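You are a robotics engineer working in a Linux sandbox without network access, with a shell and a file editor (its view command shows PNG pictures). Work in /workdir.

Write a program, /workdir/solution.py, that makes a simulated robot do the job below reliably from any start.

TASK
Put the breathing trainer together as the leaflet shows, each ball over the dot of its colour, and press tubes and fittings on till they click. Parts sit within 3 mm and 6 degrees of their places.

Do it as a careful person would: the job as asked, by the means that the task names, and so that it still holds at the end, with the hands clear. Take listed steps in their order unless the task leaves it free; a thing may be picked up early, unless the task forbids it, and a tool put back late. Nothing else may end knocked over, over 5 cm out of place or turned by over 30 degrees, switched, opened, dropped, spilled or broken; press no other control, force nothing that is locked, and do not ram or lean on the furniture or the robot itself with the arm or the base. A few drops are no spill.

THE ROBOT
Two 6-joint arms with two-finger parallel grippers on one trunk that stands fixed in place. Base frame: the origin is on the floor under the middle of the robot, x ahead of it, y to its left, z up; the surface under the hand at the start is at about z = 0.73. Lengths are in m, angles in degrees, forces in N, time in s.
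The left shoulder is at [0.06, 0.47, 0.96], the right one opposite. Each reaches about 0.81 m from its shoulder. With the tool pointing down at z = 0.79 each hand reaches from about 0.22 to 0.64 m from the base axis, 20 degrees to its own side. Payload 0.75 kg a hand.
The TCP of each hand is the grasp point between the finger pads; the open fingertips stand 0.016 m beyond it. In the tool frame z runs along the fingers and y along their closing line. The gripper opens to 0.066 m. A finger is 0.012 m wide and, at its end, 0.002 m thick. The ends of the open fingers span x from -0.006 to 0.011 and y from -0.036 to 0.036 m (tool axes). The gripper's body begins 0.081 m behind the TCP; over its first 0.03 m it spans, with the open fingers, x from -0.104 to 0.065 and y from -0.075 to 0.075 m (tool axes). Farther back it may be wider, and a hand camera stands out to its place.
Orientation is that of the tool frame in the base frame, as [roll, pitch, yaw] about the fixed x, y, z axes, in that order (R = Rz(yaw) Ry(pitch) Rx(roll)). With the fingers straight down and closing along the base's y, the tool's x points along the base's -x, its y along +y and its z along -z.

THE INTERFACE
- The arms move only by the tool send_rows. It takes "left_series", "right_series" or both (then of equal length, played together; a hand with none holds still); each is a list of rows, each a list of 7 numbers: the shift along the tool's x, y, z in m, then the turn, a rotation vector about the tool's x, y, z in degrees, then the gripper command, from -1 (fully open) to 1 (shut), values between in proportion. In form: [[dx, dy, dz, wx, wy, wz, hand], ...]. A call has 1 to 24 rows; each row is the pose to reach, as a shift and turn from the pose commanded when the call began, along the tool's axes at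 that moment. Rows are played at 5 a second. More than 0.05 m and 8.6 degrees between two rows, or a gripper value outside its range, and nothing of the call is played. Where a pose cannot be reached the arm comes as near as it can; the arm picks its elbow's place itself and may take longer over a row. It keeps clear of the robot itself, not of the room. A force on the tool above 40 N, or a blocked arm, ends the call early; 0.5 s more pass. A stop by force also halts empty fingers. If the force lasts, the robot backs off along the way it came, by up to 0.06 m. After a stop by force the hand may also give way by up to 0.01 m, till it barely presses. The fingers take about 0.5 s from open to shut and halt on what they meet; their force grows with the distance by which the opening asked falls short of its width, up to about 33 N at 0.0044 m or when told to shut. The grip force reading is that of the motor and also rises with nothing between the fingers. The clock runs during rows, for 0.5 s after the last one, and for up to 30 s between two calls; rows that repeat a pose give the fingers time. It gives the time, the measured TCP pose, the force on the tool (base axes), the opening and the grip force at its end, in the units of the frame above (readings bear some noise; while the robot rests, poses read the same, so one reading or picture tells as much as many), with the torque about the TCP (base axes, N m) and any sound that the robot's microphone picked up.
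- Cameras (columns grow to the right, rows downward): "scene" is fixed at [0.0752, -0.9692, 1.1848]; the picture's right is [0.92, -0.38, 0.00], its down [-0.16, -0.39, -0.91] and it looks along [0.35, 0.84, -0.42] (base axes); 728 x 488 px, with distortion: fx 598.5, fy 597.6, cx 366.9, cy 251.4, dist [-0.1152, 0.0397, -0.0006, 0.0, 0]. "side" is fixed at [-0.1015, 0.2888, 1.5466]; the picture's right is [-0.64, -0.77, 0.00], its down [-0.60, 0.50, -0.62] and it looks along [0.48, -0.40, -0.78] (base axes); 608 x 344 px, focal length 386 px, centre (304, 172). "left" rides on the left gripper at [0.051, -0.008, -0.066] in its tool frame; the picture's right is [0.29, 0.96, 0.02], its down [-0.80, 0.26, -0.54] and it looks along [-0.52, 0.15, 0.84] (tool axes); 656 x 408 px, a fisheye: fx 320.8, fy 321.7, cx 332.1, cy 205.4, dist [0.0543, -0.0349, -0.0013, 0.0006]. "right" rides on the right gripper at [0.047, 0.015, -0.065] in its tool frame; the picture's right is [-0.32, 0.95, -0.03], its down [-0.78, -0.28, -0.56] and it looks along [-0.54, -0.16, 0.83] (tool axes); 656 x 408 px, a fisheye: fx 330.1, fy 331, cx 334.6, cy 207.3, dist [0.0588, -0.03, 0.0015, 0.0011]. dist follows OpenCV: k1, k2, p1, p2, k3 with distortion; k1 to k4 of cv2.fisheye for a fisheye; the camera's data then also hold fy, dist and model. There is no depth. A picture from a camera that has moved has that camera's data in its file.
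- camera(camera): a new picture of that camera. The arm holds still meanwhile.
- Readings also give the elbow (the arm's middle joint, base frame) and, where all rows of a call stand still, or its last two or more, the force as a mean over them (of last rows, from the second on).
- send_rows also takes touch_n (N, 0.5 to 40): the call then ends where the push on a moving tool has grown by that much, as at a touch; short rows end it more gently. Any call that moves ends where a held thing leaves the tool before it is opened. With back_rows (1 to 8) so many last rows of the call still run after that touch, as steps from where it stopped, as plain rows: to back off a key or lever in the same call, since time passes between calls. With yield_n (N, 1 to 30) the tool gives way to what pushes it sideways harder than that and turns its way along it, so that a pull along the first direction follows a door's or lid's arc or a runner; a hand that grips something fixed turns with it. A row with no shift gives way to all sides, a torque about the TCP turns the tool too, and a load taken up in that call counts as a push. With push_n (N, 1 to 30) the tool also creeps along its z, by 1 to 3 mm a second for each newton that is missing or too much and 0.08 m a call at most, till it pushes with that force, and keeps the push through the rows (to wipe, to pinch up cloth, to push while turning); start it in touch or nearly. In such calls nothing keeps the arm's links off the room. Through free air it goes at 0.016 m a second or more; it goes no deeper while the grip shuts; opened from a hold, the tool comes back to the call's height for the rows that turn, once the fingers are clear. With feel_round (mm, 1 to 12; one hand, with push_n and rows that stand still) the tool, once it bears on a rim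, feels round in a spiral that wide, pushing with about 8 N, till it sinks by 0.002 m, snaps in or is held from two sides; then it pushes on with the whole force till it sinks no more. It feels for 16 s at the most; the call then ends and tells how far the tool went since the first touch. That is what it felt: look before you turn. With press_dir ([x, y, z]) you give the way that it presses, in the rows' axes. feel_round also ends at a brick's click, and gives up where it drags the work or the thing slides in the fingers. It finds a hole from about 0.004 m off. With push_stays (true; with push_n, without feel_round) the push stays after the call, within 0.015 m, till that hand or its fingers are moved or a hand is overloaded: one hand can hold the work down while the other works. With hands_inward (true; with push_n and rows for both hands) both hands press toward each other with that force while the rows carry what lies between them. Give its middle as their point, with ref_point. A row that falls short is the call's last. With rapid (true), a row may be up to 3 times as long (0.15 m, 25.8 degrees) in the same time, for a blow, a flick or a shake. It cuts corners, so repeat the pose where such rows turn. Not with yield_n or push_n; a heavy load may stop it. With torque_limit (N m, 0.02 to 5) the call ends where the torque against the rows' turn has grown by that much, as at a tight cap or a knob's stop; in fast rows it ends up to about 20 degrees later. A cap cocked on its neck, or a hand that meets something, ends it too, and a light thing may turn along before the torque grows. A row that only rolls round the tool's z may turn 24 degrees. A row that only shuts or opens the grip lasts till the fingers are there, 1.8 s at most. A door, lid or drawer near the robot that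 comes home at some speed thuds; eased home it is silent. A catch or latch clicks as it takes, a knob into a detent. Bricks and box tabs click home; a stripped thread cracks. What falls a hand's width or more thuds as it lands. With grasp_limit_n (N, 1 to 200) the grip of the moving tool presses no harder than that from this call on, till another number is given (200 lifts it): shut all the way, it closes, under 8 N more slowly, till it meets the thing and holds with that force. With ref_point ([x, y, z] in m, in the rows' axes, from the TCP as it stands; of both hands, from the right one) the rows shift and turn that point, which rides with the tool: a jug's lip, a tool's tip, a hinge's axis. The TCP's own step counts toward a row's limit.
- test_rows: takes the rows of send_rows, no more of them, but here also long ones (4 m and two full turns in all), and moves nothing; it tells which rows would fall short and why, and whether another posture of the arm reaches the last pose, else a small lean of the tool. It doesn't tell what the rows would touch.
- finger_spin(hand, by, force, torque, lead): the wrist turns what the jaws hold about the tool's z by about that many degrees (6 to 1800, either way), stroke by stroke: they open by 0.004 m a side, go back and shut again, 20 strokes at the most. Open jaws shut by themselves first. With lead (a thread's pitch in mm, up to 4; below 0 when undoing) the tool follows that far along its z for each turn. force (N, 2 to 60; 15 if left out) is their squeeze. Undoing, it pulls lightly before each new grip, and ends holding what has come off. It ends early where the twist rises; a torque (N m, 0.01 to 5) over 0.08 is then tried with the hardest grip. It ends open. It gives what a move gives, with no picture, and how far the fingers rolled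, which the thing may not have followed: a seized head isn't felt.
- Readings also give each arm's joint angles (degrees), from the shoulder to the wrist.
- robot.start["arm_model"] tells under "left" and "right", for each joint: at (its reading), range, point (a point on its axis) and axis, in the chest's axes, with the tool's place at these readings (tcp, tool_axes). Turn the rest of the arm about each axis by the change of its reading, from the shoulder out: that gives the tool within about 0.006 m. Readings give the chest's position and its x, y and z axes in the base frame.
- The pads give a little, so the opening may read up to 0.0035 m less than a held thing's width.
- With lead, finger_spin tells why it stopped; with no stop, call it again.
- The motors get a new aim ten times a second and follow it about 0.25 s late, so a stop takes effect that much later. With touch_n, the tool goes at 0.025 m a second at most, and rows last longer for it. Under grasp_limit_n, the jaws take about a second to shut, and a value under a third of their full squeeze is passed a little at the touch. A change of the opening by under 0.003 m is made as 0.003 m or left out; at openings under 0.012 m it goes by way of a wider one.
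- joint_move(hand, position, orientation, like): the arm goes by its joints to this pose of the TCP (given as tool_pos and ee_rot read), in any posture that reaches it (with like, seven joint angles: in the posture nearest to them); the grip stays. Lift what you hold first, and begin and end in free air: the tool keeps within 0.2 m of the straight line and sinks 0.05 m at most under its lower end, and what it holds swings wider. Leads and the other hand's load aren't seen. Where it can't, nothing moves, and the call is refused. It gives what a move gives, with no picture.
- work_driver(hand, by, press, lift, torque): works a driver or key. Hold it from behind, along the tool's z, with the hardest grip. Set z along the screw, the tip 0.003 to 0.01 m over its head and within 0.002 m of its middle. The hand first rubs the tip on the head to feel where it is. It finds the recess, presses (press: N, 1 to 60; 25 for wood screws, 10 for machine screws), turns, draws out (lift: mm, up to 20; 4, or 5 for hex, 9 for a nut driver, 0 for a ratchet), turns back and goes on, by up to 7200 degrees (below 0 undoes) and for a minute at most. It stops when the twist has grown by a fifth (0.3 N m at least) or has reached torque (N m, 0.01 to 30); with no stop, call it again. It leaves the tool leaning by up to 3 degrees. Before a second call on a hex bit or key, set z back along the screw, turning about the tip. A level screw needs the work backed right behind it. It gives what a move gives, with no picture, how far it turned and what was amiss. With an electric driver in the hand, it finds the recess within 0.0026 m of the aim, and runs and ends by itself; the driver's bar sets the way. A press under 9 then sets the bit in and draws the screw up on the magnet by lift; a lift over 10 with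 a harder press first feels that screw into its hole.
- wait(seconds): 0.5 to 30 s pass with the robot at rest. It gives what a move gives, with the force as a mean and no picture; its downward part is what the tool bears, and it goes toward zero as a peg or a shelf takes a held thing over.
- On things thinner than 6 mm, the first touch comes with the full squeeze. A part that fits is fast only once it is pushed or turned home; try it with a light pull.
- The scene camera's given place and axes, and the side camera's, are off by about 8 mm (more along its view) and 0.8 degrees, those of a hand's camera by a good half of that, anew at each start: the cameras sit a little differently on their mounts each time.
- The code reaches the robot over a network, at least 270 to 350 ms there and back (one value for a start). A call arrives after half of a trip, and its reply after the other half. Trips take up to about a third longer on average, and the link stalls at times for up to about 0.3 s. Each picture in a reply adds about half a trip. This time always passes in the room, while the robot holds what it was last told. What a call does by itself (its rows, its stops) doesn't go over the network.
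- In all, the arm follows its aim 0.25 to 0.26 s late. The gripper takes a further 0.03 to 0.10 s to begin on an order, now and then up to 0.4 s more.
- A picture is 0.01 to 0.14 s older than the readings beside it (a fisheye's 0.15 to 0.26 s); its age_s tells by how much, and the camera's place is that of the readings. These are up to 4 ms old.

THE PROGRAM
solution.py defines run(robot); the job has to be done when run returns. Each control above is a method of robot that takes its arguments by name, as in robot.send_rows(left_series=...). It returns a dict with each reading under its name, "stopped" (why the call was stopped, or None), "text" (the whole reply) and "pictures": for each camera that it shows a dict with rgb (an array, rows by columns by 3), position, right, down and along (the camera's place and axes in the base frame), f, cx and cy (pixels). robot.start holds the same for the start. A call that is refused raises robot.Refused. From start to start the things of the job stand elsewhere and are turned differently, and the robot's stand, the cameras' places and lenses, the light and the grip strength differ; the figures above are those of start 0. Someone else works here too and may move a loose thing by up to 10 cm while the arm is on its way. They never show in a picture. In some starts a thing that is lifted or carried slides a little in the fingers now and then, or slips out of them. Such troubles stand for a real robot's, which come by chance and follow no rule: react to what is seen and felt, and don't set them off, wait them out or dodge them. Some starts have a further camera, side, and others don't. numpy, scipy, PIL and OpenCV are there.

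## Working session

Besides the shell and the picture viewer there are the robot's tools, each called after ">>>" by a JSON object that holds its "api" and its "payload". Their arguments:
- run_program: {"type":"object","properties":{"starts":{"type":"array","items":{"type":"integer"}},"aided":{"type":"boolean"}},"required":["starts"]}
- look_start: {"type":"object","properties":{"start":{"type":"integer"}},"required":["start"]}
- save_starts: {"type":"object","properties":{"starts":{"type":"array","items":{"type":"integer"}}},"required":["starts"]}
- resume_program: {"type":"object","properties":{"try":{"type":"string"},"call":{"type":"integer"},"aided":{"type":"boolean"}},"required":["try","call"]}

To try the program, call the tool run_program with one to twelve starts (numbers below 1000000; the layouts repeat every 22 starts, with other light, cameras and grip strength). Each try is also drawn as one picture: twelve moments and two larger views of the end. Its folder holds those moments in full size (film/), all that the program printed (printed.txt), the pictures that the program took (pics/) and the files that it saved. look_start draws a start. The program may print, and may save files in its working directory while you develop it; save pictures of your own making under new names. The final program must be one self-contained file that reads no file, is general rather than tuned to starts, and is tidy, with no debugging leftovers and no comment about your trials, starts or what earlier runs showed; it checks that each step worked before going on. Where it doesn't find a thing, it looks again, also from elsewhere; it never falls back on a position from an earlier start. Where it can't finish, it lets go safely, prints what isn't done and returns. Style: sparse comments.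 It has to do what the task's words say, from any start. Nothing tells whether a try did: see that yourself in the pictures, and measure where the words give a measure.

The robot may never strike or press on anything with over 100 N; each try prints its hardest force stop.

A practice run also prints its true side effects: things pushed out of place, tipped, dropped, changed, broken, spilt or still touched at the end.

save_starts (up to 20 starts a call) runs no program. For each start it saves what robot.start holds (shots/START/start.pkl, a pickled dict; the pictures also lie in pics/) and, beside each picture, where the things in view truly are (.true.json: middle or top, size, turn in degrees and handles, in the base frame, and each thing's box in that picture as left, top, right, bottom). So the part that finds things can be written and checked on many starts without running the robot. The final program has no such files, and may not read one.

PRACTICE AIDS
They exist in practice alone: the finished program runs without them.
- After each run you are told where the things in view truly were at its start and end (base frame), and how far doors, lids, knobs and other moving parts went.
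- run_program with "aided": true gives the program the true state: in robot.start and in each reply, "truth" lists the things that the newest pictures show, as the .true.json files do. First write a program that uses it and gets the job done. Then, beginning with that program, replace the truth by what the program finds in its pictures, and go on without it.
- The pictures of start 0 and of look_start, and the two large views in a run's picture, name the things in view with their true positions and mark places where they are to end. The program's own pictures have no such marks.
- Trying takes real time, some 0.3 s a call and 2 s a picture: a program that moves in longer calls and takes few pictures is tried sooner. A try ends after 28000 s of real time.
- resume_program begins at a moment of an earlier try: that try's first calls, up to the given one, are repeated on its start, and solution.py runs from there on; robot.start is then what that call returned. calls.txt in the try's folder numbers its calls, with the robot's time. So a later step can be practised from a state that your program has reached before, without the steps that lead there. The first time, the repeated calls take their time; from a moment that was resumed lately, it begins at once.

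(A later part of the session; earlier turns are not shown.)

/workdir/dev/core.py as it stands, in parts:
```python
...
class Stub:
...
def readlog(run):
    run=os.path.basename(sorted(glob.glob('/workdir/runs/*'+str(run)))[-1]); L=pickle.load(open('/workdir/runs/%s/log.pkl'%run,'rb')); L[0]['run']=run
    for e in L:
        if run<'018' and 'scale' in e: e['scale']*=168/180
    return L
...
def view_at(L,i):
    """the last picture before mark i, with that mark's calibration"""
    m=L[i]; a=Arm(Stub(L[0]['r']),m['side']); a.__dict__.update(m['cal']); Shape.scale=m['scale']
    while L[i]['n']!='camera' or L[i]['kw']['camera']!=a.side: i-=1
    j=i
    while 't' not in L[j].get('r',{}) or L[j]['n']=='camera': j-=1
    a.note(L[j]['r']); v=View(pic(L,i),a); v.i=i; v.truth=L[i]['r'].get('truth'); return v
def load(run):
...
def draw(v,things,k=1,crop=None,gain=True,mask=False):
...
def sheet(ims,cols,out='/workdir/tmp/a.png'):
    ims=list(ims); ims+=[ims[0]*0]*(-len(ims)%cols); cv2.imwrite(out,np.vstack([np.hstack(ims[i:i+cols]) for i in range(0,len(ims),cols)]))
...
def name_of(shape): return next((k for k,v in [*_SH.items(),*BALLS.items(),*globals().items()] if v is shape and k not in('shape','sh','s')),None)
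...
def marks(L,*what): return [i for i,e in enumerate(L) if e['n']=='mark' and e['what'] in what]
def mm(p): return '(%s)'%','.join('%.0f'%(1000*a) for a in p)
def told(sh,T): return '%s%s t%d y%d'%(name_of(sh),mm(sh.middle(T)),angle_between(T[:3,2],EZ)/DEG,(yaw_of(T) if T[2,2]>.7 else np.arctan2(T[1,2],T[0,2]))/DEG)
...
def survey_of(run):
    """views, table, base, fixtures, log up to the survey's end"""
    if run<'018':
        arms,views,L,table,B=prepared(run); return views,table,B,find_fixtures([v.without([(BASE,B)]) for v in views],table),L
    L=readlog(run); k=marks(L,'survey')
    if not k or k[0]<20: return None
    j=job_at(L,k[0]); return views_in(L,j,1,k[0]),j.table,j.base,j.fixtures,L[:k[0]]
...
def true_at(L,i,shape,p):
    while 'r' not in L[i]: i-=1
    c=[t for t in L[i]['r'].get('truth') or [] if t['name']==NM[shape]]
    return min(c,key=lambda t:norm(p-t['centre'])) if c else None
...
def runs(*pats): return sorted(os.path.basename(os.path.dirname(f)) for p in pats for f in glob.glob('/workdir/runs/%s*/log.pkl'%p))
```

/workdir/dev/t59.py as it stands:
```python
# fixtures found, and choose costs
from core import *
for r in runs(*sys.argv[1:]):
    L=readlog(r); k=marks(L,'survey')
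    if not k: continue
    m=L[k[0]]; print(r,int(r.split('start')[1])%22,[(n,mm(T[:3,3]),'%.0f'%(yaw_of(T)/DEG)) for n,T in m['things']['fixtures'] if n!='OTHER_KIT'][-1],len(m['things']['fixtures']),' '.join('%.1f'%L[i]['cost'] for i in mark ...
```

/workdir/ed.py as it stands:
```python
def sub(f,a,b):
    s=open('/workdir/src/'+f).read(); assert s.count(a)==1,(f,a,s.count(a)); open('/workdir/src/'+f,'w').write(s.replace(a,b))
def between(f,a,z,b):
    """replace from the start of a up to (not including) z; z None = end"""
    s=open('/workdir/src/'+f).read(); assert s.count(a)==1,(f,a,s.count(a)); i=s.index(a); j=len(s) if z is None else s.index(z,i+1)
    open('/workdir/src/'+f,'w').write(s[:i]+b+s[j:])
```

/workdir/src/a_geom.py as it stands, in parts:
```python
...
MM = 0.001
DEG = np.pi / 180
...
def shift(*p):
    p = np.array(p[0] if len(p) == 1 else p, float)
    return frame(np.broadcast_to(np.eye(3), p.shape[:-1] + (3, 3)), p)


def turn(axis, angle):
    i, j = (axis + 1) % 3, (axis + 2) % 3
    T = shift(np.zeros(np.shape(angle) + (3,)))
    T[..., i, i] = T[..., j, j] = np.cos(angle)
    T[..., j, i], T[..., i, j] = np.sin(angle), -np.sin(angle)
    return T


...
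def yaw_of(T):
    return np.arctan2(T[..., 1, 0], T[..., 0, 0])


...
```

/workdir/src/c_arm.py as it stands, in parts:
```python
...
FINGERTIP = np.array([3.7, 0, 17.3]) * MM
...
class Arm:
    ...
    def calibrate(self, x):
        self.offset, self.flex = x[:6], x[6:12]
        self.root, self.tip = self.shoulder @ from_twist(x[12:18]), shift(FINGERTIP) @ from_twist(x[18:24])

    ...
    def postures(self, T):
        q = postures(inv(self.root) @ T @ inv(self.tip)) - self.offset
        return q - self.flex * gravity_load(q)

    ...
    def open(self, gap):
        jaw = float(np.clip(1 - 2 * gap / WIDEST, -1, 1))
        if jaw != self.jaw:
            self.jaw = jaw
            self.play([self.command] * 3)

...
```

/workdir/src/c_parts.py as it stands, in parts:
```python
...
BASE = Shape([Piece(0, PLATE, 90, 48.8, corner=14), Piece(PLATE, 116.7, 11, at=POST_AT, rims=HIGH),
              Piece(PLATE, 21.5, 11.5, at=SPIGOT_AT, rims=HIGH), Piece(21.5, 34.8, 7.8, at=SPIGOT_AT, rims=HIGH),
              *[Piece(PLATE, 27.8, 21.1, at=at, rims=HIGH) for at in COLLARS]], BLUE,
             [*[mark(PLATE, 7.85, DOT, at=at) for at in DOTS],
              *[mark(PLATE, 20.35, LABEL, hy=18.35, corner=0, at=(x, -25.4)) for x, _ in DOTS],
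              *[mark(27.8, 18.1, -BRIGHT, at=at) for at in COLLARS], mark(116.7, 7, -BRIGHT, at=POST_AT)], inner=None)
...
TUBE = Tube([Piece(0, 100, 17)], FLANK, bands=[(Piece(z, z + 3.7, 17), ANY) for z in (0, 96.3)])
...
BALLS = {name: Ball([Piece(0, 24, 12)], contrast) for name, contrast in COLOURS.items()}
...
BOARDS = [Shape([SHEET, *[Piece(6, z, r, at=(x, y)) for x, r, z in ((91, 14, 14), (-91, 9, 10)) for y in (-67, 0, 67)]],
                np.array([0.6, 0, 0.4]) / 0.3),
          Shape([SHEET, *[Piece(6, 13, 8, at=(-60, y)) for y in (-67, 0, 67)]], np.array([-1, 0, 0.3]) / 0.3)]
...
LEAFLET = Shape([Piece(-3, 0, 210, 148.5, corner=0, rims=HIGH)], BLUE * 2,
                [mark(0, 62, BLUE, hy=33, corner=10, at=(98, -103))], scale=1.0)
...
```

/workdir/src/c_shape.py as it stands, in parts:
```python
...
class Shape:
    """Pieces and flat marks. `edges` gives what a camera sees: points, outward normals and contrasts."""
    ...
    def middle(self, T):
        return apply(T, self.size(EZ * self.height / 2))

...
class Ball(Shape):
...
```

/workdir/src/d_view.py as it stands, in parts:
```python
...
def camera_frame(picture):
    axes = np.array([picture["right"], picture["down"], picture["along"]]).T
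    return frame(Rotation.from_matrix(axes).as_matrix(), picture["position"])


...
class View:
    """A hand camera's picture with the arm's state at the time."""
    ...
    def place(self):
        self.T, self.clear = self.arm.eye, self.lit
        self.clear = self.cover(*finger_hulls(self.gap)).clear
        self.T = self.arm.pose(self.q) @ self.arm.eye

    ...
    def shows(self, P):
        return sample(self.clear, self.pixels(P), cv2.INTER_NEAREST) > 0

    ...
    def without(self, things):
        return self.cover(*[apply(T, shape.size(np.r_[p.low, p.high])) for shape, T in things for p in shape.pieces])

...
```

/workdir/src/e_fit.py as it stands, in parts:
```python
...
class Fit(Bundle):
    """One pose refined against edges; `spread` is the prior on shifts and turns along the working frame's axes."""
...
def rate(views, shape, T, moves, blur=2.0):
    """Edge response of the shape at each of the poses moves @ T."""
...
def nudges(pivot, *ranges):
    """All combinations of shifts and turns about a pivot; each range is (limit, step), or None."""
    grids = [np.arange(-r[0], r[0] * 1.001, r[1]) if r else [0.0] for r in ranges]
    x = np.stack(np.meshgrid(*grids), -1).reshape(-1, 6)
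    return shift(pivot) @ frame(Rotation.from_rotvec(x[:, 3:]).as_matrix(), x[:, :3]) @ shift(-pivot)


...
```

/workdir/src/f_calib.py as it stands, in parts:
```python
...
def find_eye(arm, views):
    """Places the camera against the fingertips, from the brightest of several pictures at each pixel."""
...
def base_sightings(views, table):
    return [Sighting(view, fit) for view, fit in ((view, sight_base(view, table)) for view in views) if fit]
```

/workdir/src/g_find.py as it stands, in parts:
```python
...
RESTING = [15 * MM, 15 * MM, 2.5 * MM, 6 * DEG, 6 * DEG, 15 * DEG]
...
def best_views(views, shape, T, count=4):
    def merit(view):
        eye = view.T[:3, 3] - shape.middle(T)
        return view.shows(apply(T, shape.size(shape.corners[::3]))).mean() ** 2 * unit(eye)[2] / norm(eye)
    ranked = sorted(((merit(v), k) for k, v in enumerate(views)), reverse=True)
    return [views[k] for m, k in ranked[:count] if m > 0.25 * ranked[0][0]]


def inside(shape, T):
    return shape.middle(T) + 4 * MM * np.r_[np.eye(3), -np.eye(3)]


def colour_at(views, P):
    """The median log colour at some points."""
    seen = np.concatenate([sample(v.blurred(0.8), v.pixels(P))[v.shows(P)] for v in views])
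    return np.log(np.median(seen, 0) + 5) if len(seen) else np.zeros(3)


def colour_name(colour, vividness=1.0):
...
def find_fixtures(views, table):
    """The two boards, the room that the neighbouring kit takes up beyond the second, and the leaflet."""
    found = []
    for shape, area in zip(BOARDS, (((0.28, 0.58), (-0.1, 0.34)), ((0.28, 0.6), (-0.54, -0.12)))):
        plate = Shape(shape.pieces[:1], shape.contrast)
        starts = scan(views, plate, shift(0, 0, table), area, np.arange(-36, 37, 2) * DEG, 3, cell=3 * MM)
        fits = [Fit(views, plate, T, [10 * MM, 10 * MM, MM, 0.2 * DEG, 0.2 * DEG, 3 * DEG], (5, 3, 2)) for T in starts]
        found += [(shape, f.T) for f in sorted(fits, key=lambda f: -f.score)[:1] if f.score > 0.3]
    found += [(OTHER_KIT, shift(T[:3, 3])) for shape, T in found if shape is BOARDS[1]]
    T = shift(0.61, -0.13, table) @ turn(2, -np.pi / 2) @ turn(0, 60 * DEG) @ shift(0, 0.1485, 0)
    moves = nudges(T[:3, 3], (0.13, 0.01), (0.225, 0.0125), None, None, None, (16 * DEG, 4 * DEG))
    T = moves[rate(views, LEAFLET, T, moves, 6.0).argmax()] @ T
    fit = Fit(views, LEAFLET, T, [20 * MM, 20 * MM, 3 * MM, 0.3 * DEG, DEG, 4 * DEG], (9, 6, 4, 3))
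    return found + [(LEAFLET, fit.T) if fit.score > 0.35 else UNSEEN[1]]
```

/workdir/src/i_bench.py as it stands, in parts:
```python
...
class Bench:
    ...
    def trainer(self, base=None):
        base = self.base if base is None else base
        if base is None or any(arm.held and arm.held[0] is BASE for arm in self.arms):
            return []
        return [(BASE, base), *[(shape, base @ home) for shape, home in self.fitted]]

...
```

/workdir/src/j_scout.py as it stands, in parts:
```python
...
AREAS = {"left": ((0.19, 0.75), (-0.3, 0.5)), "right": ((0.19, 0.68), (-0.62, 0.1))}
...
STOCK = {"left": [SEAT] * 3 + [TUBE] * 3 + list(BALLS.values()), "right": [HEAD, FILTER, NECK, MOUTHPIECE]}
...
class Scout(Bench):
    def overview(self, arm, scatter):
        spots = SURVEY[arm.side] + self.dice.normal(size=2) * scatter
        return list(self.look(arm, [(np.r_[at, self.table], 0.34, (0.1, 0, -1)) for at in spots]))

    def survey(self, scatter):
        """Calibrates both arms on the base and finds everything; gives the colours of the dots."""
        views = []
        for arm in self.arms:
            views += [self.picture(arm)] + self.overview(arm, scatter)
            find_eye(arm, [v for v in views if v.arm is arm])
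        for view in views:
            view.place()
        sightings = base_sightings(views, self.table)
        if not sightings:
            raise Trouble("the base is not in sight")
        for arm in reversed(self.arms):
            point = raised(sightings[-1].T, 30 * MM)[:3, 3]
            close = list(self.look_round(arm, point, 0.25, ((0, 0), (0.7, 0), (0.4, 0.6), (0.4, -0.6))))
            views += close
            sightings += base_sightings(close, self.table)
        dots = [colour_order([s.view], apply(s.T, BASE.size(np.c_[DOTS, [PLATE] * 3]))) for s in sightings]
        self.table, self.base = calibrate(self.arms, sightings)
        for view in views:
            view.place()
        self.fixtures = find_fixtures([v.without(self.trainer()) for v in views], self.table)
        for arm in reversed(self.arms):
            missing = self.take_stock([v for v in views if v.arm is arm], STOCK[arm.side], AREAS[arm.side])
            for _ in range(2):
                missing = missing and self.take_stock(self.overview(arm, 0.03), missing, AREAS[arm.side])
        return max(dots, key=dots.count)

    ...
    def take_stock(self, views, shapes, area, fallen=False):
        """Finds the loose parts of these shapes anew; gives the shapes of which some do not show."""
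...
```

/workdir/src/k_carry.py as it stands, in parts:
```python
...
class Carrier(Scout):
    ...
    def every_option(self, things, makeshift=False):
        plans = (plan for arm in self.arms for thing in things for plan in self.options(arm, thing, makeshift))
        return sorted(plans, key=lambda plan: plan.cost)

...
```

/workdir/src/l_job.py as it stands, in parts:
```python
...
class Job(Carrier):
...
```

```bash
cd /workdir && cat > dev/t60.py <<'E'
# rebuild the survey of an unlogged try from its pictures
from core import *
import json
run=sys.argv[1]; L=readlog(sys.argv[2]); rb=Stub(L[0]['r']); j=Job(rb)
eye0={a.side:a.eye.copy() for a in j.arms}
fs=sorted(glob.glob('/workdir/runs/%s/pics/*.json'%run))
def mk(f):
    side=f.split('_')[-1][:-5]; p=json.load(open(f)); p['rgb']=cv2.imread(f[:-5]+'.png')[...,::-1].copy()
    a=j.arms[side=='right']; T=inv(a.shoulder)@camera_frame(p)@inv(eye0[side])@shift(-FINGERTIP)
    a.q=postures(T)[0]; a.gap=0.066; v=View(p,a); v.name=f[-14:]; return v
fs=[f for f in fs if not os.path.basename(f).startswith('000')]
print([os.path.basename(f)[:-5] for f in fs[:40]])
V=[mk(f) for f in fs[:28]]
views=V[:20]
for a in j.arms: find_eye(a,[v for v in views if v.arm is a])
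for v in V: v.place()
s=base_sightings(views,j.table); s+=base_sightings(V[20:24],j.table); s+=base_sightings(V[24:28],j.table)
j.table,j.base=calibrate(j.arms,s)
for v in V: v.place()
print(j.table,told(BASE,j.base),Shape.scale)
W=[v.without(j.trainer()) for v in V]
fx=find_fixtures(W,j.table)
print([(name_of(s),mm(T[:3,3]),round(yaw_of(T)/DEG)) for s,T in fx])
j.fixtures=fx
for a in reversed(j.arms): print(j.take_stock([v for v in V if v.arm is a],STOCK[a.side],AREAS[a.side]))
print([told(*t) for t in j.loose])
for t in j.loose:
    if t[0] is TUBE: print(told(*t),[round(p.cost,2) for p in j.every_option([t])[:3]])
E
cd dev && time python t60.py 029_start301 030_start301
```

```text
['002_left', '007_left', '010_left', '014_left', '018_left', '021_left', '025_left', '029_left', '032_left', '036_left', '038_right', '043_right', '047_right', '050_right', '054_right', '058_right', '061_right', '065_right', '068_right', '072_right', '076_right', '080_right', '083_right', '087_right', '092_left', '096_left', '099_left', '103_left', '108_right', '113_right', '120_right', '124_right', '134_right', '138_left', '143_left', '151_left', '159_left', '163_left', '171_left', '176_left']
0.7258561143346198 BASE(451,-54,782) t0 y48 0.9579572423908262
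[('B0', '(440,165,725)', 1), ('B1', '(410,-325,723)', 3), ('OTHER_KIT', '(410,-325,723)', 0), ('U1', '(580,0,870)', 0)]
[]
[]
['green(327,228,742) t0 y0', 'yellow(285,59,736) t0 y0', 'red(325,185,741) t0 y0', 'SEAT(445,287,735) t1 y0', 'SEAT(466,103,740) t0 y0', 'SEAT(463,180,741) t0 y0', 'TUBE(584,167,745) t85 y120', 'TUBE(505,254,747) t89 y66', 'TUBE(420,224,747) t87 y27', 'NECK(331,-212,737) t84 y-90', 'MOUTHPIECE(381,-356,738) t97 y-89', 'HEAD(446,-383,739) t2 y95', 'FILTER(304,-421,748) t0 y0']
TUBE(584,167,745) t85 y120 []
TUBE(505,254,747) t89 y66 []
TUBE(420,224,747) t87 y27 [np.float64(0.68), np.float64(0.75), np.float64(0.75)]
real	0m32.326s
user	0m33.142s
sys	0m0.568s
```

```bash
cd /workdir && cat src/e_fit.py && cat >> dev/t60.py <<'E'
T=shift(0.61,-0.13,j.table)@turn(2,-np.pi/2)@turn(0,60*DEG)@shift(0,0.1485,0)
moves=nudges(T[:3,3],(0.13,0.01),(0.225,0.0125),None,None,None,(16*DEG,4*DEG))
t0=time.time(); r=rate(W,LEAFLET,T,moves,6.0); print(time.time()-t0)
for k in np.argsort(-r)[:12]:
    t0=time.time(); S=moves[k]@T; f=Fit(W,LEAFLET,S,[20*MM,20*MM,3*MM,0.3*DEG,DEG,4*DEG],(9,6,4,3))
    print('%.3f'%r[k],mm(S[:3,3]),round(yaw_of(S)/DEG),'->',mm(f.T[:3,3]),round(yaw_of(f.T)/DEG),'%.2f'%f.score,'%.1fs'%(time.time()-t0))
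f=max((Fit(W,LEAFLET,moves[k]@T,[20*MM,20*MM,3*MM,0.3*DEG,DEG,4*DEG],(9,6,4,3)) for k in np.argsort(-r)[:5]),key=lambda f:f.score)
sheet([cv2.resize(draw(v,[(LEAFLET,f.T)],2),None,fx=.3,fy=.3,interpolation=cv2.INTER_AREA) for v in W],4)
E
cd dev && python t60.py 029_start301 030_start301 | tail -14; python t59.py 022 025 026 028 030 | cut -c1-70
```

```text
# ---------------------------------------------------------------- fitting shapes to edges

OPPONENTS = np.array([[1.7, 1.7, 1.7], [4.7, -4.7, 0], [2.7, 2.7, -5.4]], np.float32).T


def response(d, contrast):
    """How well a step in log colour suits an edge's contrast, from -1 to 1."""
    if contrast.ndim == 1 and contrast.any():
        return np.tanh(d @ contrast.astype(d.dtype))
    plain = np.sqrt(np.square(d @ OPPONENTS) @ np.ones(3, d.dtype)) - 0.15
    return np.tanh(plain if contrast.ndim == 1 else np.where(contrast.any(-1), (d * contrast).sum(-1), plain))


def outline(view, shape, T):
    """The shape's edges in the camera's frame, with the step that moves each by one pixel."""
    A = inv(view.T) @ T
    P, m, contrast = shape.edges(inv(A)[:3, 3])
    if view.fingers_hide:
        seen = ~behind_fingers(apply(T, P), view.T[:3, 3], view.gap)
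        P, m, contrast = P[seen], m[seen], contrast[seen]
    X = apply(A, P)
    return P, X, m @ A[:3, :3].T * norm(X, axis=1, keepdims=True) / view.f[0], contrast


def measure(view, X, step, contrast, reach):
    """Offset in pixels and strength of the best edge near each point, and which points are in sight."""
    s = np.arange(-reach - 2, reach + 2.01, 0.5)
    uv = view.project(X[:, None] + s[:, None] * step[:, None])
    colour, clear = sample(view.blurred(0.8), uv), sample(view.clear, uv, cv2.INTER_NEAREST)
    slope = norm(colour[:, 2:] - colour[:, :-2], axis=2)[:, 2:-2]
    a, b, c = slope[:, :-2], slope[:, 1:-1], slope[:, 2:]
    s, clear = s[4:-4], clear[:, 4:-4]
    strength = response(np.log((colour[:, :-8] + 8) / (colour[:, 8:] + 8)), contrast[:, None]) * (b >= c) * (b > a) * clear
    i = np.arange(len(X)), (strength * np.exp(-0.5 * (s / reach) ** 2)).argmax(1)
    offset = s[i[1]] + 0.25 * (a - c)[i] / np.minimum((a - 2 * b + c)[i], -1e-6)
    return offset, np.where(strength[i] > 0.2, strength[i], 0), clear[:, len(s) // 2] > 0


def doubt(T, spread):
    """Covariance of a small move about the origin that is made of shifts and turns along the axes of T."""
    R = T[:3, :3]
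    modes = np.block([[R, np.cross(T[:3, 3], R.T).T], [0 * R, R]]) * spread
    return modes @ modes.T


class Bundle:
    """Small moves about a pivot that lay shapes on their edges.

    Each term is (view, shape, pose, signs); the signs say how each move shifts that shape against that view.
    """

    def __init__(self, terms, pivot, doubts, reaches, start=0.0):
        stiffness = inv(block_diag(*doubts))
        self.pivot, self.x = pivot, np.zeros(len(stiffness)) + start
        for reach in reaches:
            rows = [self.rows(*term, reach) for term in terms]
            J, r, w, _ = map(np.concatenate, zip(*rows))
            step = 0 * self.x
            for width in (reach / 2, reach / 3, reach / 4):
                weight = 0.5 * w / (1 + ((r - J @ step) / width) ** 2)
                self.information = J.T @ (weight[:, None] * J)
                step = np.linalg.solve(self.information + stiffness, J.T @ (weight * r) - stiffness @ self.x)
            self.x = self.x + step
        self.tally = np.array([(w @ np.exp(-0.5 * ((r - J @ step) / 0.8) ** 2), seen.sum()) for J, r, w, seen in rows])
        self.support, self.seen = self.tally.sum(0)
        self.score = self.support / (self.seen + 10)

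    def move(self, signs):
        return shift(self.pivot) @ from_twist(np.dot(signs, self.x.reshape(-1, 6))) @ shift(-self.pivot)

    def rows(self, view, shape, T, signs, reach):
        T = self.move(signs) @ T
        P, X, step, contrast = outline(view, shape, T)
        offset, strength, seen = measure(view, X, step, contrast, reach)
        n = step @ view.T[:3, :3].T / ((step ** 2).sum(1, keepdims=True) + 1e-18)
        return np.kron(signs, np.c_[n, np.cross(apply(T, P) - self.pivot, n)]), offset, strength * seen, seen


class Fit(Bundle):
    """One pose refined against edges; `spread` is the prior on shifts and turns along the working frame's axes."""

    def __init__(self, views, shape, T, spread, reaches=(6, 4, 3, 2, 2), prior=None):
        prior = T if prior is None else prior
        pivot = shape.middle(prior)
        start = to_twist(shift(-pivot) @ T @ inv(prior) @ shift(pivot))
        super().__init__([(v, shape, prior, [1]) for v in views], pivot, [doubt(np.eye(4), spread)], reaches, start)
        self.T = self.move([1]) @ prior


def rate(views, shape, T, moves, blur=2.0):
    """Edge response of the shape at each of the poses moves @ T."""
    total, count = 0, 10
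    for view in views:
        _, X, step, contrast = outline(view, shape, T)
        keep = slice(None, None, len(X) // 150 + 1)
        A = inv(view.T) @ moves @ view.T
        inside, outside = (view.project(apply(A, X[keep] + k * blur * step[keep])) for k in (-1, 1))
        clear = sample(view.clear, inside, cv2.INTER_NEAREST) * sample(view.clear, outside, cv2.INTER_NEAREST)
        image = np.log(view.blurred(0.6 * blur) + 8)
        total = total + (response(sample(image, inside) - sample(image, outside), contrast[keep]) * clear).sum(1)
        count = count + clear.sum(1)
    return total / (0.5 * count + 0.5 * np.max(count))


def nudges(pivot, *ranges):
    """All combinations of shifts and turns about a pivot; each range is (limit, step), or None."""
    grids = [np.arange(-r[0], r[0] * 1.001, r[1]) if r else [0.0] for r in ranges]
    x = np.stack(np.meshgrid(*grids), -1).reshape(-1, 6)
    return shift(pivot) @ frame(Rotation.from_rotvec(x[:, 3:]).as_matrix(), x[:, :3]) @ shift(-pivot)


def scan(views, shape, rest, area, yaws, count, level=None, cell=2 * MM):
    """Best places for a shape that lies as `rest` does, from the views laid flat at the height of its edges."""
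    P, m, contrast = shape.edges(apply(inv(rest), shape.middle(rest) + [1e-3, 2e-3, 0.4]))
    P, m = apply(rest, P), m @ rest[:3, :3].T
    level = np.median(P[:, 2]) if level is None else level
    keep = np.nonzero(np.abs(P[:, 2] - level) < 14 * MM)[0]
    keep = keep[::len(keep) // 120 + 1]
    P, angle, (kinds, kind) = P[keep], np.arctan2(m[keep, 1], m[keep, 0]), np.unique(contrast[keep], axis=0, return_inverse=True)
    pad = int(norm(P[:, :2], axis=1).max() / cell) + 2
    xs, ys = (np.arange(low - pad * cell, high + pad * cell, cell) for low, high in area)
    grid = np.stack(np.broadcast_arrays(xs[:, None], ys, level), -1)
    total, weight = np.zeros((len(kinds), 16, len(xs), len(ys)), np.float32), 0
    for view in views:
        uv = view.pixels(grid)
        down = unit(view.T[:3, 3] - grid)[..., 2]
        clear = cv2.erode(sample(view.clear, uv, cv2.INTER_NEAREST), np.ones((3, 3))) * np.clip(3 * down - 1.6, 0, 1)
        if not clear.any():
            continue
        flat = cv2.GaussianBlur(np.log(sample(view.blurred(0.8), uv) + 8), (0, 0), 0.6)
        dx, dy = np.gradient(-2.4 * flat, axis=(0, 1))
        for k in range(8):
            d = dx * float(np.cos(k * np.pi / 8)) + dy * float(np.sin(k * np.pi / 8))
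            for i, contrast in enumerate(kinds):
                r = response(d, contrast) * clear.astype(np.float32)
                total[i, k] += r
                total[i, k + 8] += -r if contrast.any() else r
        weight = weight + clear
    total /= weight + 0.3
    nx, ny = len(xs) - 2 * pad, len(ys) - 2 * pad
    score = np.zeros((len(yaws), nx, ny), np.float32)
    for layer, yaw in zip(score, yaws):
        at = np.round(apply(turn(2, yaw), P)[:, :2] / cell).astype(int) + pad
        for i, k, (x, y) in zip(kind, np.round((angle + yaw) / (np.pi / 8)).astype(int) % 16, at):
            layer += total[i, k, x:x + nx, y:y + ny]
    peak = (score == maximum_filter(score, (5, 9, 9), mode="wrap")) & (score > 0.05 * len(P))
    return [shift(xs[i + pad], ys[j + pad], 0) @ turn(2, yaws[k]) @ rest
            for k, i, j in np.argwhere(peak)[np.argsort(-score[peak])[:count]]]
TUBE(420,224,747) t87 y27 [np.float64(0.68), np.float64(0.75), np.float64(0.75)]
4.638663053512573
0.591 (674,-130,854) -102 -> (673,-127,859) -97 0.29 0.3s
0.591 (674,-117,854) -98 -> (667,-121,857) -95 0.58 0.3s
0.591 (674,-117,854) -102 -> (669,-122,857) -95 0.44 0.3s
0.561 (674,-130,854) -98 -> (667,-121,857) -95 0.58 0.3s
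0.534 (654,-117,854) -90 -> (667,-121,857) -95 0.57 0.3s
0.525 (674,-105,854) -102 -> (673,-112,862) -101 0.19 0.3s
0.514 (664,-117,854) -98 -> (667,-121,857) -95 0.57 0.3s
0.509 (654,-117,854) -94 -> (667,-121,857) -95 0.56 0.3s
0.507 (664,-130,854) -102 -> (671,-131,859) -99 0.22 0.3s
0.497 (664,-130,854) -98 -> (667,-121,857) -95 0.58 0.3s
0.484 (664,-117,854) -94 -> (667,-121,857) -95 0.58 0.3s
0.484 (664,-117,854) -102 -> (658,-122,863) -99 0.18 0.3s
022_start239 19 ('LEAFLET', '(705,-155,866)', '-89') 3 0.7 0.4 0.4 0.3
022_start242 0 ('LEAFLET', '(669,-223,863)', '-88') 3 0.4 0.7 1.7 1.2 
022_start245 3 ('LEAFLET', '(755,-92,866)', '-91') 3 1.0 0.7 0.6 0.8 1
022_start248 6 ('LEAFLET', '(709,-121,856)', '-92') 3 0.7 0.5 0.5 1.2 
022_start249 7 ('LEAFLET', '(644,-270,863)', '-88') 3 0.3 1.1 1.3 1.0 
022_start251 9 ('LEAFLET', '(700,-75,867)', '-88') 3 0.5 0.4 0.4 1.2 1
022_start252 10 ('LEAFLET', '(723,-16,869)', '-93') 3 0.6 0.3 0.1 1.1 
022_start253 11 ('LEAFLET', '(736,-177,866)', '-88') 3 0.9 1.2 1.2 1.4
022_start254 12 ('LEAFLET', '(633,-192,860)', '-95') 3 0.4 0.8 1.2 1.2
022_start255 13 ('LEAFLET', '(674,-194,862)', '-95') 3 0.6 0.5 0.7 1.2
025_start253 11 ('LEAFLET', '(737,-177,867)', '-88') 4 0.9 1.2 1.3 1.4
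025_start256 14 ('LEAFLET', '(701,32,857)', '-99') 4 0.5 0.4 0.4 1.5 1
025_start258 16 ('LEAFLET', '(716,78,872)', '-82') 4 0.4 0.2 0.5 1.6 2
025_start259 17 ('LEAFLET', '(762,-68,871)', '-77') 4 0.3 0.3 0.3 0.3 
025_start260 18 ('LEAFLET', '(713,-24,873)', '-83') 4 0.4 0.3 0.2 1.2 
025_start262 20 ('LEAFLET', '(691,-79,862)', '-96') 4 0.4 0.4 0.4 1.0 
025_start263 21 ('LEAFLET', '(698,-70,856)', '-99') 4 0.8 0.7 0.7 1.9 
025_start265 1 ('LEAFLET', '(682,5,861)', '-85') 4 0.8 0.6 0.7 1.4 2.4
025_start266 2 ('LEAFLET', '(682,-134,869)', '-93') 4 0.6 0.6 0.6 1.3 
025_start268 4 ('LEAFLET', '(731,-91,867)', '-84') 4 0.4 0.3 0.3 1.2 4
026_start256 14 ('LEAFLET', '(702,31,857)', '-99') 4 0.5 0.4 0.5 1.5 2
026_start259 17 ('LEAFLET', '(762,-69,869)', '-77') 4 0.3 0.3 0.3 2.1 
026_start261 19 ('LEAFLET', '(706,-156,866)', '-90') 4 0.7 0.4 0.4 0.3
026_start262 20 ('LEAFLET', '(691,-79,862)', '-96') 4 0.4 0.4 0.4 1.1 
026_start264 0 ('LEAFLET', '(672,-224,861)', '-88') 4 0.4 0.7 1.4 1.2 
026_start267 3 ('LEAFLET', '(756,-91,864)', '-91') 4 0.9 0.7 0.7 1.2 1
026_start269 5 ('LEAFLET', '(646,-176,869)', '-96') 4 0.5 0.3 0.2 1.1 
026_start270 6 ('LEAFLET', '(708,-121,857)', '-92') 4 0.7 0.5 0.5 1.2 
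026_start272 8 ('LEAFLET', '(608,-179,860)', '-100') 4 0.7 0.4 0.4 1.0
026_start279 15 ('LEAFLET', '(668,-121,857)', '-95') 4 0.5 0.3 0.3 0.4
028_start271 7 ('LEAFLET', '(643,-271,863)', '-88') 4 0.3 1.2 1.2 0.3 
028_start273 9 ('LEAFLET', '(700,-74,867)', '-88') 4 0.5 0.4 0.4 1.2 1
028_start274 10 ('LEAFLET', '(723,-17,869)', '-93') 4 0.3 0.2 0.1 1.1 
028_start275 11 ('LEAFLET', '(736,-176,866)', '-88') 4 0.7 1.1 1.2 1.4
028_start276 12 ('LEAFLET', '(633,-191,860)', '-95') 4 0.4 0.8 1.2 1.2
028_start277 13 ('LEAFLET', '(676,-194,860)', '-95') 4 0.6 0.5 0.7 1.2
028_start278 14 ('LEAFLET', '(701,32,857)', '-99') 4 0.6 0.5 0.4 0.3 1
028_start280 16 ('LEAFLET', '(718,80,871)', '-82') 4 0.4 0.2 0.5 1.5 2
028_start284 20 ('LEAFLET', '(690,-79,861)', '-96') 4 0.4 0.3 0.4 1.0 
028_start294 8 ('LEAFLET', '(604,-178,863)', '-99') 4 0.7 0.4 0.4 0.8 
030_start301 15 ('LEAFLET', '(673,-123,854)', '-96') 4 0.5 0.3 0.3 1.1
030_start303 17 ('LEAFLET', '(762,-69,870)', '-77') 4 0.3 0.3 0.3 2.1 
030_start309 1 ('LEAFLET', '(683,6,862)', '-85') 4 0.8 0.6 0.7 1.5 2.4
```

```bash
cd /workdir && cat > e_.py <<'E'
from ed import *
sub('g_find.py','''    T = moves[rate(views, LEAFLET, T, moves, 6.0).argmax()] @ T
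    fit = Fit(views, LEAFLET, T, [20 * MM, 20 * MM, 3 * MM, 0.3 * DEG, DEG, 4 * DEG], (9, 6, 4, 3))
''','''    fit = max((Fit(views, LEAFLET, start, [20 * MM, 20 * MM, 3 * MM, 0.3 * DEG, DEG, 4 * DEG], (9, 6, 4, 3))
               for start in moves[np.argsort(-rate(views, LEAFLET, T, moves, 6.0))[:10]] @ T), key=lambda f: f.score)
''')
sub('j_scout.py','''        self.fixtures = find_fixtures([v.without(self.trainer()) for v in views], self.table)
''','''        for arm in (None, *self.arms):
            views += self.overview(arm, 0.03) if arm else []
            self.fixtures = find_fixtures([v.without(self.trainer()) for v in views], self.table)
            if {*BOARDS, LEAFLET} <= {shape for shape, _ in self.fixtures}:
                break
''')
E
python e_.py; cd dev; python rep.py 030_start309 marks,truth 640 840 | cut -c1-220
```

```text
640   TRUTH send_rows yellow(403,66,906) t14 y-105
642   TRUTH send_rows yellow(432,-9,892) t1 y-178
646 held l yellow 0.41 0.4 [ 0.4 -0.1 -0.6] [-0.  -0.4 -0. ] 
647 base l BASE 0.60 437.0 [-0.1  0.   0.3] [-0.   0.1  0.1] 
648 joint l yellow [-0.  -0.1  0. ] [ 0. -0.  0.] 9/19
649   TRUTH send_rows yellow(432,-10,868) t1 y-178
652 held l yellow 0.39 0.39 [-0.1  0.1  0.3] [ 0. -0.  0.] 
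653 base l BASE 0.60 476.0 [ 0.3 -0.1 -0.2] [ 0.1 -0.1  0.1] 
654 joint l yellow [ 0.1 -0.2 -0.2] [ 0. -0.  0.] 9/19
655   TRUTH send_rows yellow(431,-9,853) t1 y-177
656 let 0 yellow [0.9 0.7 1.5] lean 20
657   TRUTH send_rows yellow(430,-11,776) t95 y163
661 base l BASE 0.60 343.0 [-0.   0.4  0.4] [ 0.1  0.  -0.1] 
662 home l yellow 0.00 [4.5 4.6 4. ] [0. 0. 0.] [0. 0. 0.] 
663 attempt green ball 0 None 
664 choose 0.6
669 sight l green 0.28 32.0 [ 0.3  0.1 -0.3] [-0.  0. -0.] green(251,257,740) t0 y0
674 sight l green 0.23 32.0 [-0.3 -0.4 -1.2] [ 0. -0. -0.] green(251,257,739) t0 y0
675 attempt green ball 1 the part is no longer there ['fetch', 'pick', 'sight_part']
681 base l BASE 0.61 464.0 [-0.2  0.6  0.5] [ 0.3 -0.  -0.1] 
682 base l BASE 0.60 463.0 [ 1.8 -0.2 -0. ] [ 0.1 -0.  -0.4] 
683 base l BASE 0.34 481.0 [-0.4  0.2  0.5] [ 0.2 -0.  -0.4] 
684 base l BASE 0.27 467.0 [15.1  4.1 -0.2] [ 0.   0.1 -0.3] 
718 stock green(251,257,741) t0 y0; NECK(466,-414,741) t98 y-70; MOUTHPIECE(333,-354,742) t97 y-132; HEAD(471,-256,744) t1 y3; FILTER(354,-238,751) t1 y0
719 choose 0.5
724 sight l green 0.27 32.0 [-0.7  0.  -0.4] [-0. -0.  0.] green(251,257,741) t0 y0
729 sight l green 0.25 32.0 [ 0.2 -0.2 -0.7] [0. 0. 0.] green(251,257,740) t0 y0
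730 attempt green ball 2 the part is no longer there ['fetch', 'pick', 'sight_part']
736 base l BASE 0.61 462.0 [ 0.1 -0.5  0.2] [-0.1  0.  -0.1] 
737 base l BASE 0.61 462.0 [-0.9 -1.6  0.1] [ 0.   0.  -0.6] 
738 base l BASE 0.35 481.0 [-0.3 -1.2  0.6] [ 0.1  0.1 -0.5] 
739 base l BASE 0.59 464.0 [19.9  7.3 -0.3] [ 0.1 -0.1 -0.4] 
773 stock green(251,257,741) t0 y0; NECK(466,-414,741) t98 y-70; MOUTHPIECE(333,-354,742) t97 y-132; HEAD(471,-256,744) t1 y3; FILTER(354,-238,751) t1 y0
774 choose 1.0
778 sight l green 0.25 32.0 [ 0.2  0.4 -0.7] [-0.  0.  0.] green(251,257,740) t0 y0
779 attempt green ball 3 the part is no longer there ['fetch', 'pick', 'sight_part']
783 base l BASE 0.60 462.0 [-0.  -0.1  0. ] [-0.  0. -0.] 
784 base l BASE 0.60 462.0 [ 2.  -1.1  0.1] [ 0.   0.  -0.6] 
785 base l BASE 0.35 480.0 [-0.3 -0.9  0.3] [ 0.1  0.1 -0.4] 
786 base l BASE 0.19 483.0 [-0.2 -1.1 -0.1] [-0.   0.1 -0.5] 
820 stock green(251,257,740) t0 y0; NECK(466,-414,741) t98 y-70; MOUTHPIECE(333,-354,742) t97 y-132; HEAD(471,-256,744) t1 y3; FILTER(354,-238,751) t1 y0
821 choose 1.3
825 sight l green 0.32 32.0 [-0.1  0.5 -0.3] [-0. -0. -0.] green(251,257,739) t0 y0
830 sight l green 0.28 32.0 [-0.3  0.  -0.7] [ 0. -0. -0.] green(251,257,739) t0 y0
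833 down [-0.6  0.4  0.1] lean 10
835 shut 21.2
836   TRUTH send_rows green(255,253,780) t0 y84
839 held l green 0.42 0.42 [-1.1  0.2 -0.3] [ 0.  0. -0.] 
840   TRUTH send_rows green(395,109,898) t17 y154
```

```bash
cd /workdir/dev && cat > t61.py <<'E'
from core import *
L=readlog('030_start309'); ims=[]
for i in (669,674,724,729,778,825,830):
    v=view_at(L,i); ims.append(draw(v,[(BALLS['green'],L[i]['T'])],3,330))
sheet(ims,4)
E
python t61.py; cat ../src/c_shape.py | sed -n 1,40p; grep -n "class Ball" -A28 ../src/c_shape.py
```

```text
# ---------------------------------------------------------------- shapes

# Weights on log RGB that grow from outside an edge to inside it; zero stands for any contrast.
ANY = np.zeros(3)
BRIGHT = np.array([1, 1, 1]) / 0.45
WHITE = np.array([0.4, 0.4, 0.7]) / 0.35
BLUE = np.array([-0.7, -0.3, 1]) / 0.25
LABEL = np.array([1, 0, 0]) / 0.4
DOT = np.array([0, 0, -1]) / 0.4
TEAL = np.array([-1, 0.4, 0.6]) / 0.35
TINT = np.array([-0.2, -0.8, 1]) / 0.05
FLANK = np.array([0.1, -1, 0.5]) / 0.055
COLOURS = {"red": np.array([1, -0.7, -0.3]) / 0.6, "yellow": np.array([0.4, 0.6, -1]) / 0.5,
           "green": np.array([-0.3, 1, -0.7]) / 0.25}


def ring(hx, hy, corner):
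    """Points round an ellipse (no corner given) or a rounded rectangle, and their tangents."""
    if corner is None:
        t = np.linspace(0, 2 * np.pi, int(np.clip(2 * max(hx, hy), 12, 32)), endpoint=False)
        P, D = np.c_[hx * np.cos(t), hy * np.sin(t)], np.c_[-hx * np.sin(t), hy * np.cos(t)]
    else:
        P, D = [], []
        for k, (a, b) in enumerate([(hx, hy), (hy, hx)] * 2):
            y = np.linspace(corner - b, b - corner, int((b - corner) / 2.5) + 3)[1:-1]
            t = np.linspace(0, np.pi / 2, 6)[1:-1] if corner else np.zeros(0)
            R = turn(2, k * np.pi / 2)[:2, :2].T
            P.append(np.r_[np.c_[a + 0 * y, y], np.c_[np.cos(t), np.sin(t)] * corner + [a - corner, b - corner]] @ R)
            D.append(np.r_[np.c_[0 * y, 1 + 0 * y], np.c_[-np.sin(t), np.cos(t)]] @ R)
        P, D = np.concatenate(P), np.concatenate(D)
    return np.c_[P, 0 * P[:, 0]], unit(np.c_[D, 0 * D[:, 0]])


class Piece:
    """An upright prism or frustum, in mm. `rims` says whether its lower and upper rims show."""

    def __init__(self, z0, z1, hx, hy=None, corner=None, at=(0, 0), top=None, rims=(True, True)):
        hy = hx if hy is None else hy
        self.z, self.at, self.rims, self.corner = (z0, z1), np.array(at, float), rims, corner
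132:class Ball(Shape):
133-    def edges(self, eye):
134-        r = self.size(self.height / 2)
135-        d = norm(eye - r * EZ)
136-        t = np.linspace(0, 2 * np.pi, 32, endpoint=False)
137-        m = np.c_[np.cos(t), np.sin(t), 0 * t] * np.sqrt(1 - (r / d) ** 2) + EZ * r / d
138-        m = m @ along(0, eye - r * EZ)[:3, :3].T
139-        return r * (EZ + m), m, np.tile(self.contrast, (len(m), 1))
140-
141-
142-class Tube(Shape):
143-    """Clear, with a band round each end that shows all the way round; its flanks are dark, or mirror at a glancing view."""
144-
145-    def lines(self, eye):
146-        def thinned(P, *rest):
147-            gone = np.cumsum(norm(np.diff(unit(P - eye), axis=0), axis=1))
148-            keep = np.nonzero(np.diff(gone // 0.011, prepend=-1))[0]
149-            return [a[keep] for a in np.broadcast_arrays(P, *rest)]
150-
151-        for P, tangent, out in self.pieces[0].flanks(eye):
152-            P = np.linspace(P[1], P[-2], 80)
153-            yield thinned(P, tangent, out, self.contrast * (np.abs(unit(P - eye)[:, 2:]) < 0.8))
154-        radial = turn(2, np.linspace(0, 2 * np.pi, 96))[:, :3, 0]
155-        for band, contrast in self.bands:
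156-            for z, sign in zip(band.z, (-1, 1)):
157-                yield thinned(band.half[0, 0] * radial + z * EZ, np.cross(EZ, radial), sign * EZ, contrast)
158-
159-    def edges(self, eye):
160-        P, m, contrast, _ = self.raw_edges(eye / self.size(1))
```

View /workdir/tmp/a.png

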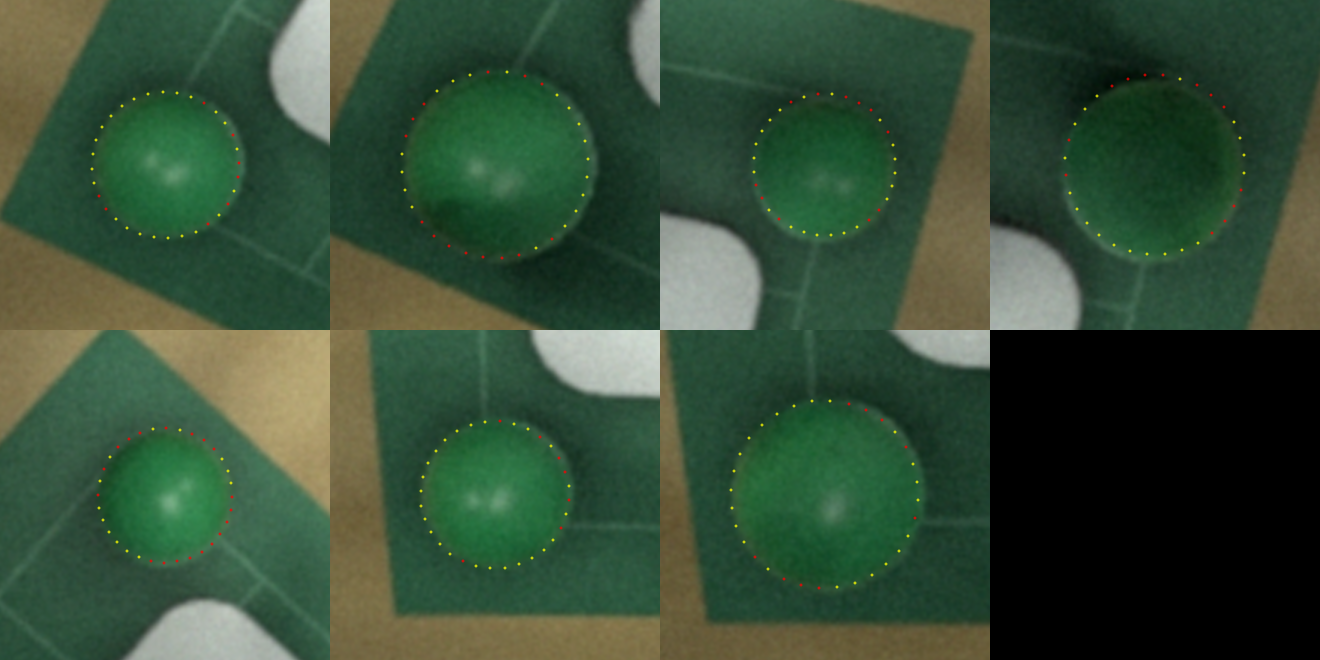

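```bash
cd /workdir/dev && cat > t62.py <<'E'
# green ball: true and false scores in close looks, and survey likelihood
from core import *
G=BALLS['green']; rng=np.random.default_rng(0)
alts={'now':G,'b':Ball(G.pieces,np.array([-0.3,1.15,-0.7])/0.2),'c':Ball(G.pieces,np.array([-0.3,1,-0.7])/0.15),'d':Ball(G.pieces,np.array([-0.2,1.1,-0.8])/0.17)}
def look(v,sh,T):
    moves=nudges(sh.middle(T),(10*MM,2*MM),(10*MM,2*MM),None,None,None,None)
    fs=[Fit([v],sh,S,[5*MM,5*MM,1.5*MM,2*DEG,2*DEG,10*DEG],(7,5,3,2,2)) for S in (T,moves[rate([v],sh,T,moves,3.).argmax()]@T)]
    return max(f.score*(colour_name(colour_at([v],inside(sh,f.T)))=='green') for f in fs)
for r in runs('022','025','026','028','030'):
    L=readlog(r); ks=[i for i in marks(L,'sight') if L[i]['shape']=='green']
    if not ks: continue
    out={k:[[],[]] for k in alts}
    for i in ks[:4]:
        v=view_at(L,i); T=L[i]['T']; t=true_at(L,i,G,G.middle(T))
        if not t or norm(G.middle(T)-t['centre'])>.012: continue
        offs=[shift(.045*np.cos(a),.045*np.sin(a),0)@T for a in np.arange(6)]
        for k,sh in alts.items():
            out[k][0].append(look(v,sh,T)); out[k][1]+=[look(v,sh,S) for S in offs if v.shows(G.middle(S)[None]).all()]
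    if not out['now'][0]: continue
    views,table,B,fx,_=survey_of(r); T=[T for n,T in L[marks(L,'survey')[0]]['things']['loose'] if n=='green']; s=''
    if T:
        near=best_views([v for v in views if v.arm.side=='left'],G,T[0]); s=' '.join('%.2f'%Fit(near,sh,T[0],RESTING,(7,5,3,2,2)).score for sh in alts.values())
    print(r,' | '.join('%.2f %.2f'%(min(a),max(b+[0])) for a,b in out.values()),'  survey',s,flush=True)
E
python t62.py
```

```text
022_start239 0.60 0.00 | 0.62 0.00 | 0.67 0.00 | 0.65 0.00   survey 0.77 0.79 0.81 0.80
022_start242 0.56 0.05 | 0.57 0.06 | 0.63 0.07 | 0.60 0.03   survey 0.69 0.72 0.74 0.73
022_start245 0.40 0.07 | 0.44 0.06 | 0.49 0.09 | 0.45 0.06   survey 0.64 0.71 0.74 0.72
022_start248 0.48 0.06 | 0.53 0.05 | 0.55 0.07 | 0.55 0.05   survey 0.73 0.76 0.79 0.78
022_start249 0.58 0.07 | 0.59 0.03 | 0.66 0.11 | 0.62 0.03   survey 0.78 0.80 0.81 0.81
022_start251 0.61 0.00 | 0.63 0.00 | 0.66 0.00 | 0.64 0.00   survey 0.82 0.83 0.85 0.84
022_start252 0.64 0.00 | 0.65 0.00 | 0.69 0.00 | 0.67 0.00   survey 0.82 0.83 0.85 0.84
022_start254 0.53 0.05 | 0.56 0.04 | 0.60 0.07 | 0.58 0.05   survey 0.62 0.66 0.68 0.68
022_start255 0.61 0.07 | 0.64 0.06 | 0.67 0.11 | 0.66 0.07   survey 0.85 0.86 0.87 0.87
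025_start253 0.42 0.08 | 0.46 0.05 | 0.52 0.10 | 0.50 0.06   survey 0.73 0.76 0.78 0.78
025_start258 0.44 0.07 | 0.51 0.08 | 0.53 0.10 | 0.53 0.07   survey 0.49 0.56 0.57 0.59
025_start259 0.62 0.00 | 0.63 0.00 | 0.67 0.00 | 0.65 0.00   survey 0.82 0.83 0.84 0.83
025_start260 0.64 0.04 | 0.66 0.01 | 0.68 0.05 | 0.68 0.03   survey 0.69 0.71 0.73 0.71
025_start263 0.59 0.00 | 0.62 0.00 | 0.64 0.00 | 0.63 0.00   survey 0.78 0.80 0.81 0.80
025_start265 0.39 0.07 | 0.43 0.07 | 0.45 0.09 | 0.44 0.07   survey 0.69 0.70 0.72 0.72
025_start266 0.53 0.07 | 0.55 0.06 | 0.57 0.09 | 0.56 0.06   survey 0.59 0.63 0.65 0.63
025_start268 0.55 0.05 | 0.56 0.06 | 0.63 0.09 | 0.59 0.06   survey 0.78 0.80 0.83 0.81
026_start256 0.47 0.00 | 0.53 0.01 | 0.57 0.00 | 0.53 0.00   survey 0.75 0.78 0.79 0.78
026_start259 0.63 0.00 | 0.65 0.00 | 0.67 0.00 | 0.66 0.00   survey 0.81 0.82 0.83 0.83
026_start261 0.57 0.05 | 0.58 0.05 | 0.64 0.08 | 0.62 0.04   survey 0.76 0.77 0.80 0.79
026_start262 0.51 0.05 | 0.51 0.03 | 0.55 0.08 | 0.57 0.01   survey 0.65 0.71 0.73 0.73
026_start264 0.62 0.07 | 0.61 0.09 | 0.65 0.11 | 0.64 0.08   survey 0.63 0.65 0.68 0.66
026_start267 0.46 0.05 | 0.54 0.05 | 0.56 0.07 | 0.55 0.04   survey 0.59 0.64 0.68 0.65
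026_start269 0.41 0.00 | 0.47 0.00 | 0.48 0.00 | 0.48 0.00   survey 0.64 0.69 0.71 0.71
026_start270 0.49 0.06 | 0.54 0.07 | 0.57 0.09 | 0.55 0.08   survey 0.78 0.80 0.80 0.81
026_start272 0.46 0.04 | 0.48 0.05 | 0.57 0.08 | 0.50 0.00   survey 0.64 0.69 0.73 0.70
026_start279 0.65 0.06 | 0.67 0.05 | 0.69 0.09 | 0.69 0.06   survey 0.81 0.82 0.83 0.84
028_start271 0.62 0.09 | 0.65 0.05 | 0.71 0.07 | 0.68 0.08   survey 0.77 0.78 0.79 0.79
028_start273 0.57 0.00 | 0.59 0.00 | 0.64 0.00 | 0.62 0.00   survey 0.78 0.80 0.82 0.81
028_start274 0.64 0.00 | 0.66 0.00 | 0.67 0.00 | 0.67 0.00   survey 0.82 0.82 0.83 0.83
028_start275 0.38 0.08 | 0.44 0.06 | 0.48 0.13 | 0.47 0.06   survey 0.63 0.70 0.72 0.71
028_start276 0.41 0.00 | 0.55 0.00 | 0.60 0.00 | 0.58 0.00   survey 0.55 0.59 0.61 0.59
028_start277 0.57 0.05 | 0.61 0.03 | 0.65 0.07 | 0.64 0.04   survey 0.78 0.80 0.82 0.81
028_start278 0.62 0.05 | 0.64 0.00 | 0.66 0.08 | 0.66 0.02   survey 0.72 0.75 0.78 0.77
028_start280 0.35 0.05 | 0.44 0.05 | 0.46 0.10 | 0.47 0.08   survey 0.45 0.51 0.53 0.53
028_start284 0.47 0.05 | 0.52 0.05 | 0.53 0.07 | 0.55 0.04   survey 0.65 0.69 0.73 0.71
028_start294 0.51 0.07 | 0.57 0.05 | 0.60 0.08 | 0.57 0.06   survey 0.67 0.72 0.74 0.73
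030_start301 0.62 0.07 | 0.64 0.07 | 0.68 0.10 | 0.66 0.07   survey 0.83 0.84 0.85 0.85
030_start303 0.51 0.00 | 0.53 0.00 | 0.56 0.00 | 0.55 0.00   survey 0.78 0.80 0.83 0.82
030_start309 0.27 0.08 | 0.32 0.07 | 0.38 0.11 | 0.38 0.07   survey 0.50 0.57 0.61 0.58
```

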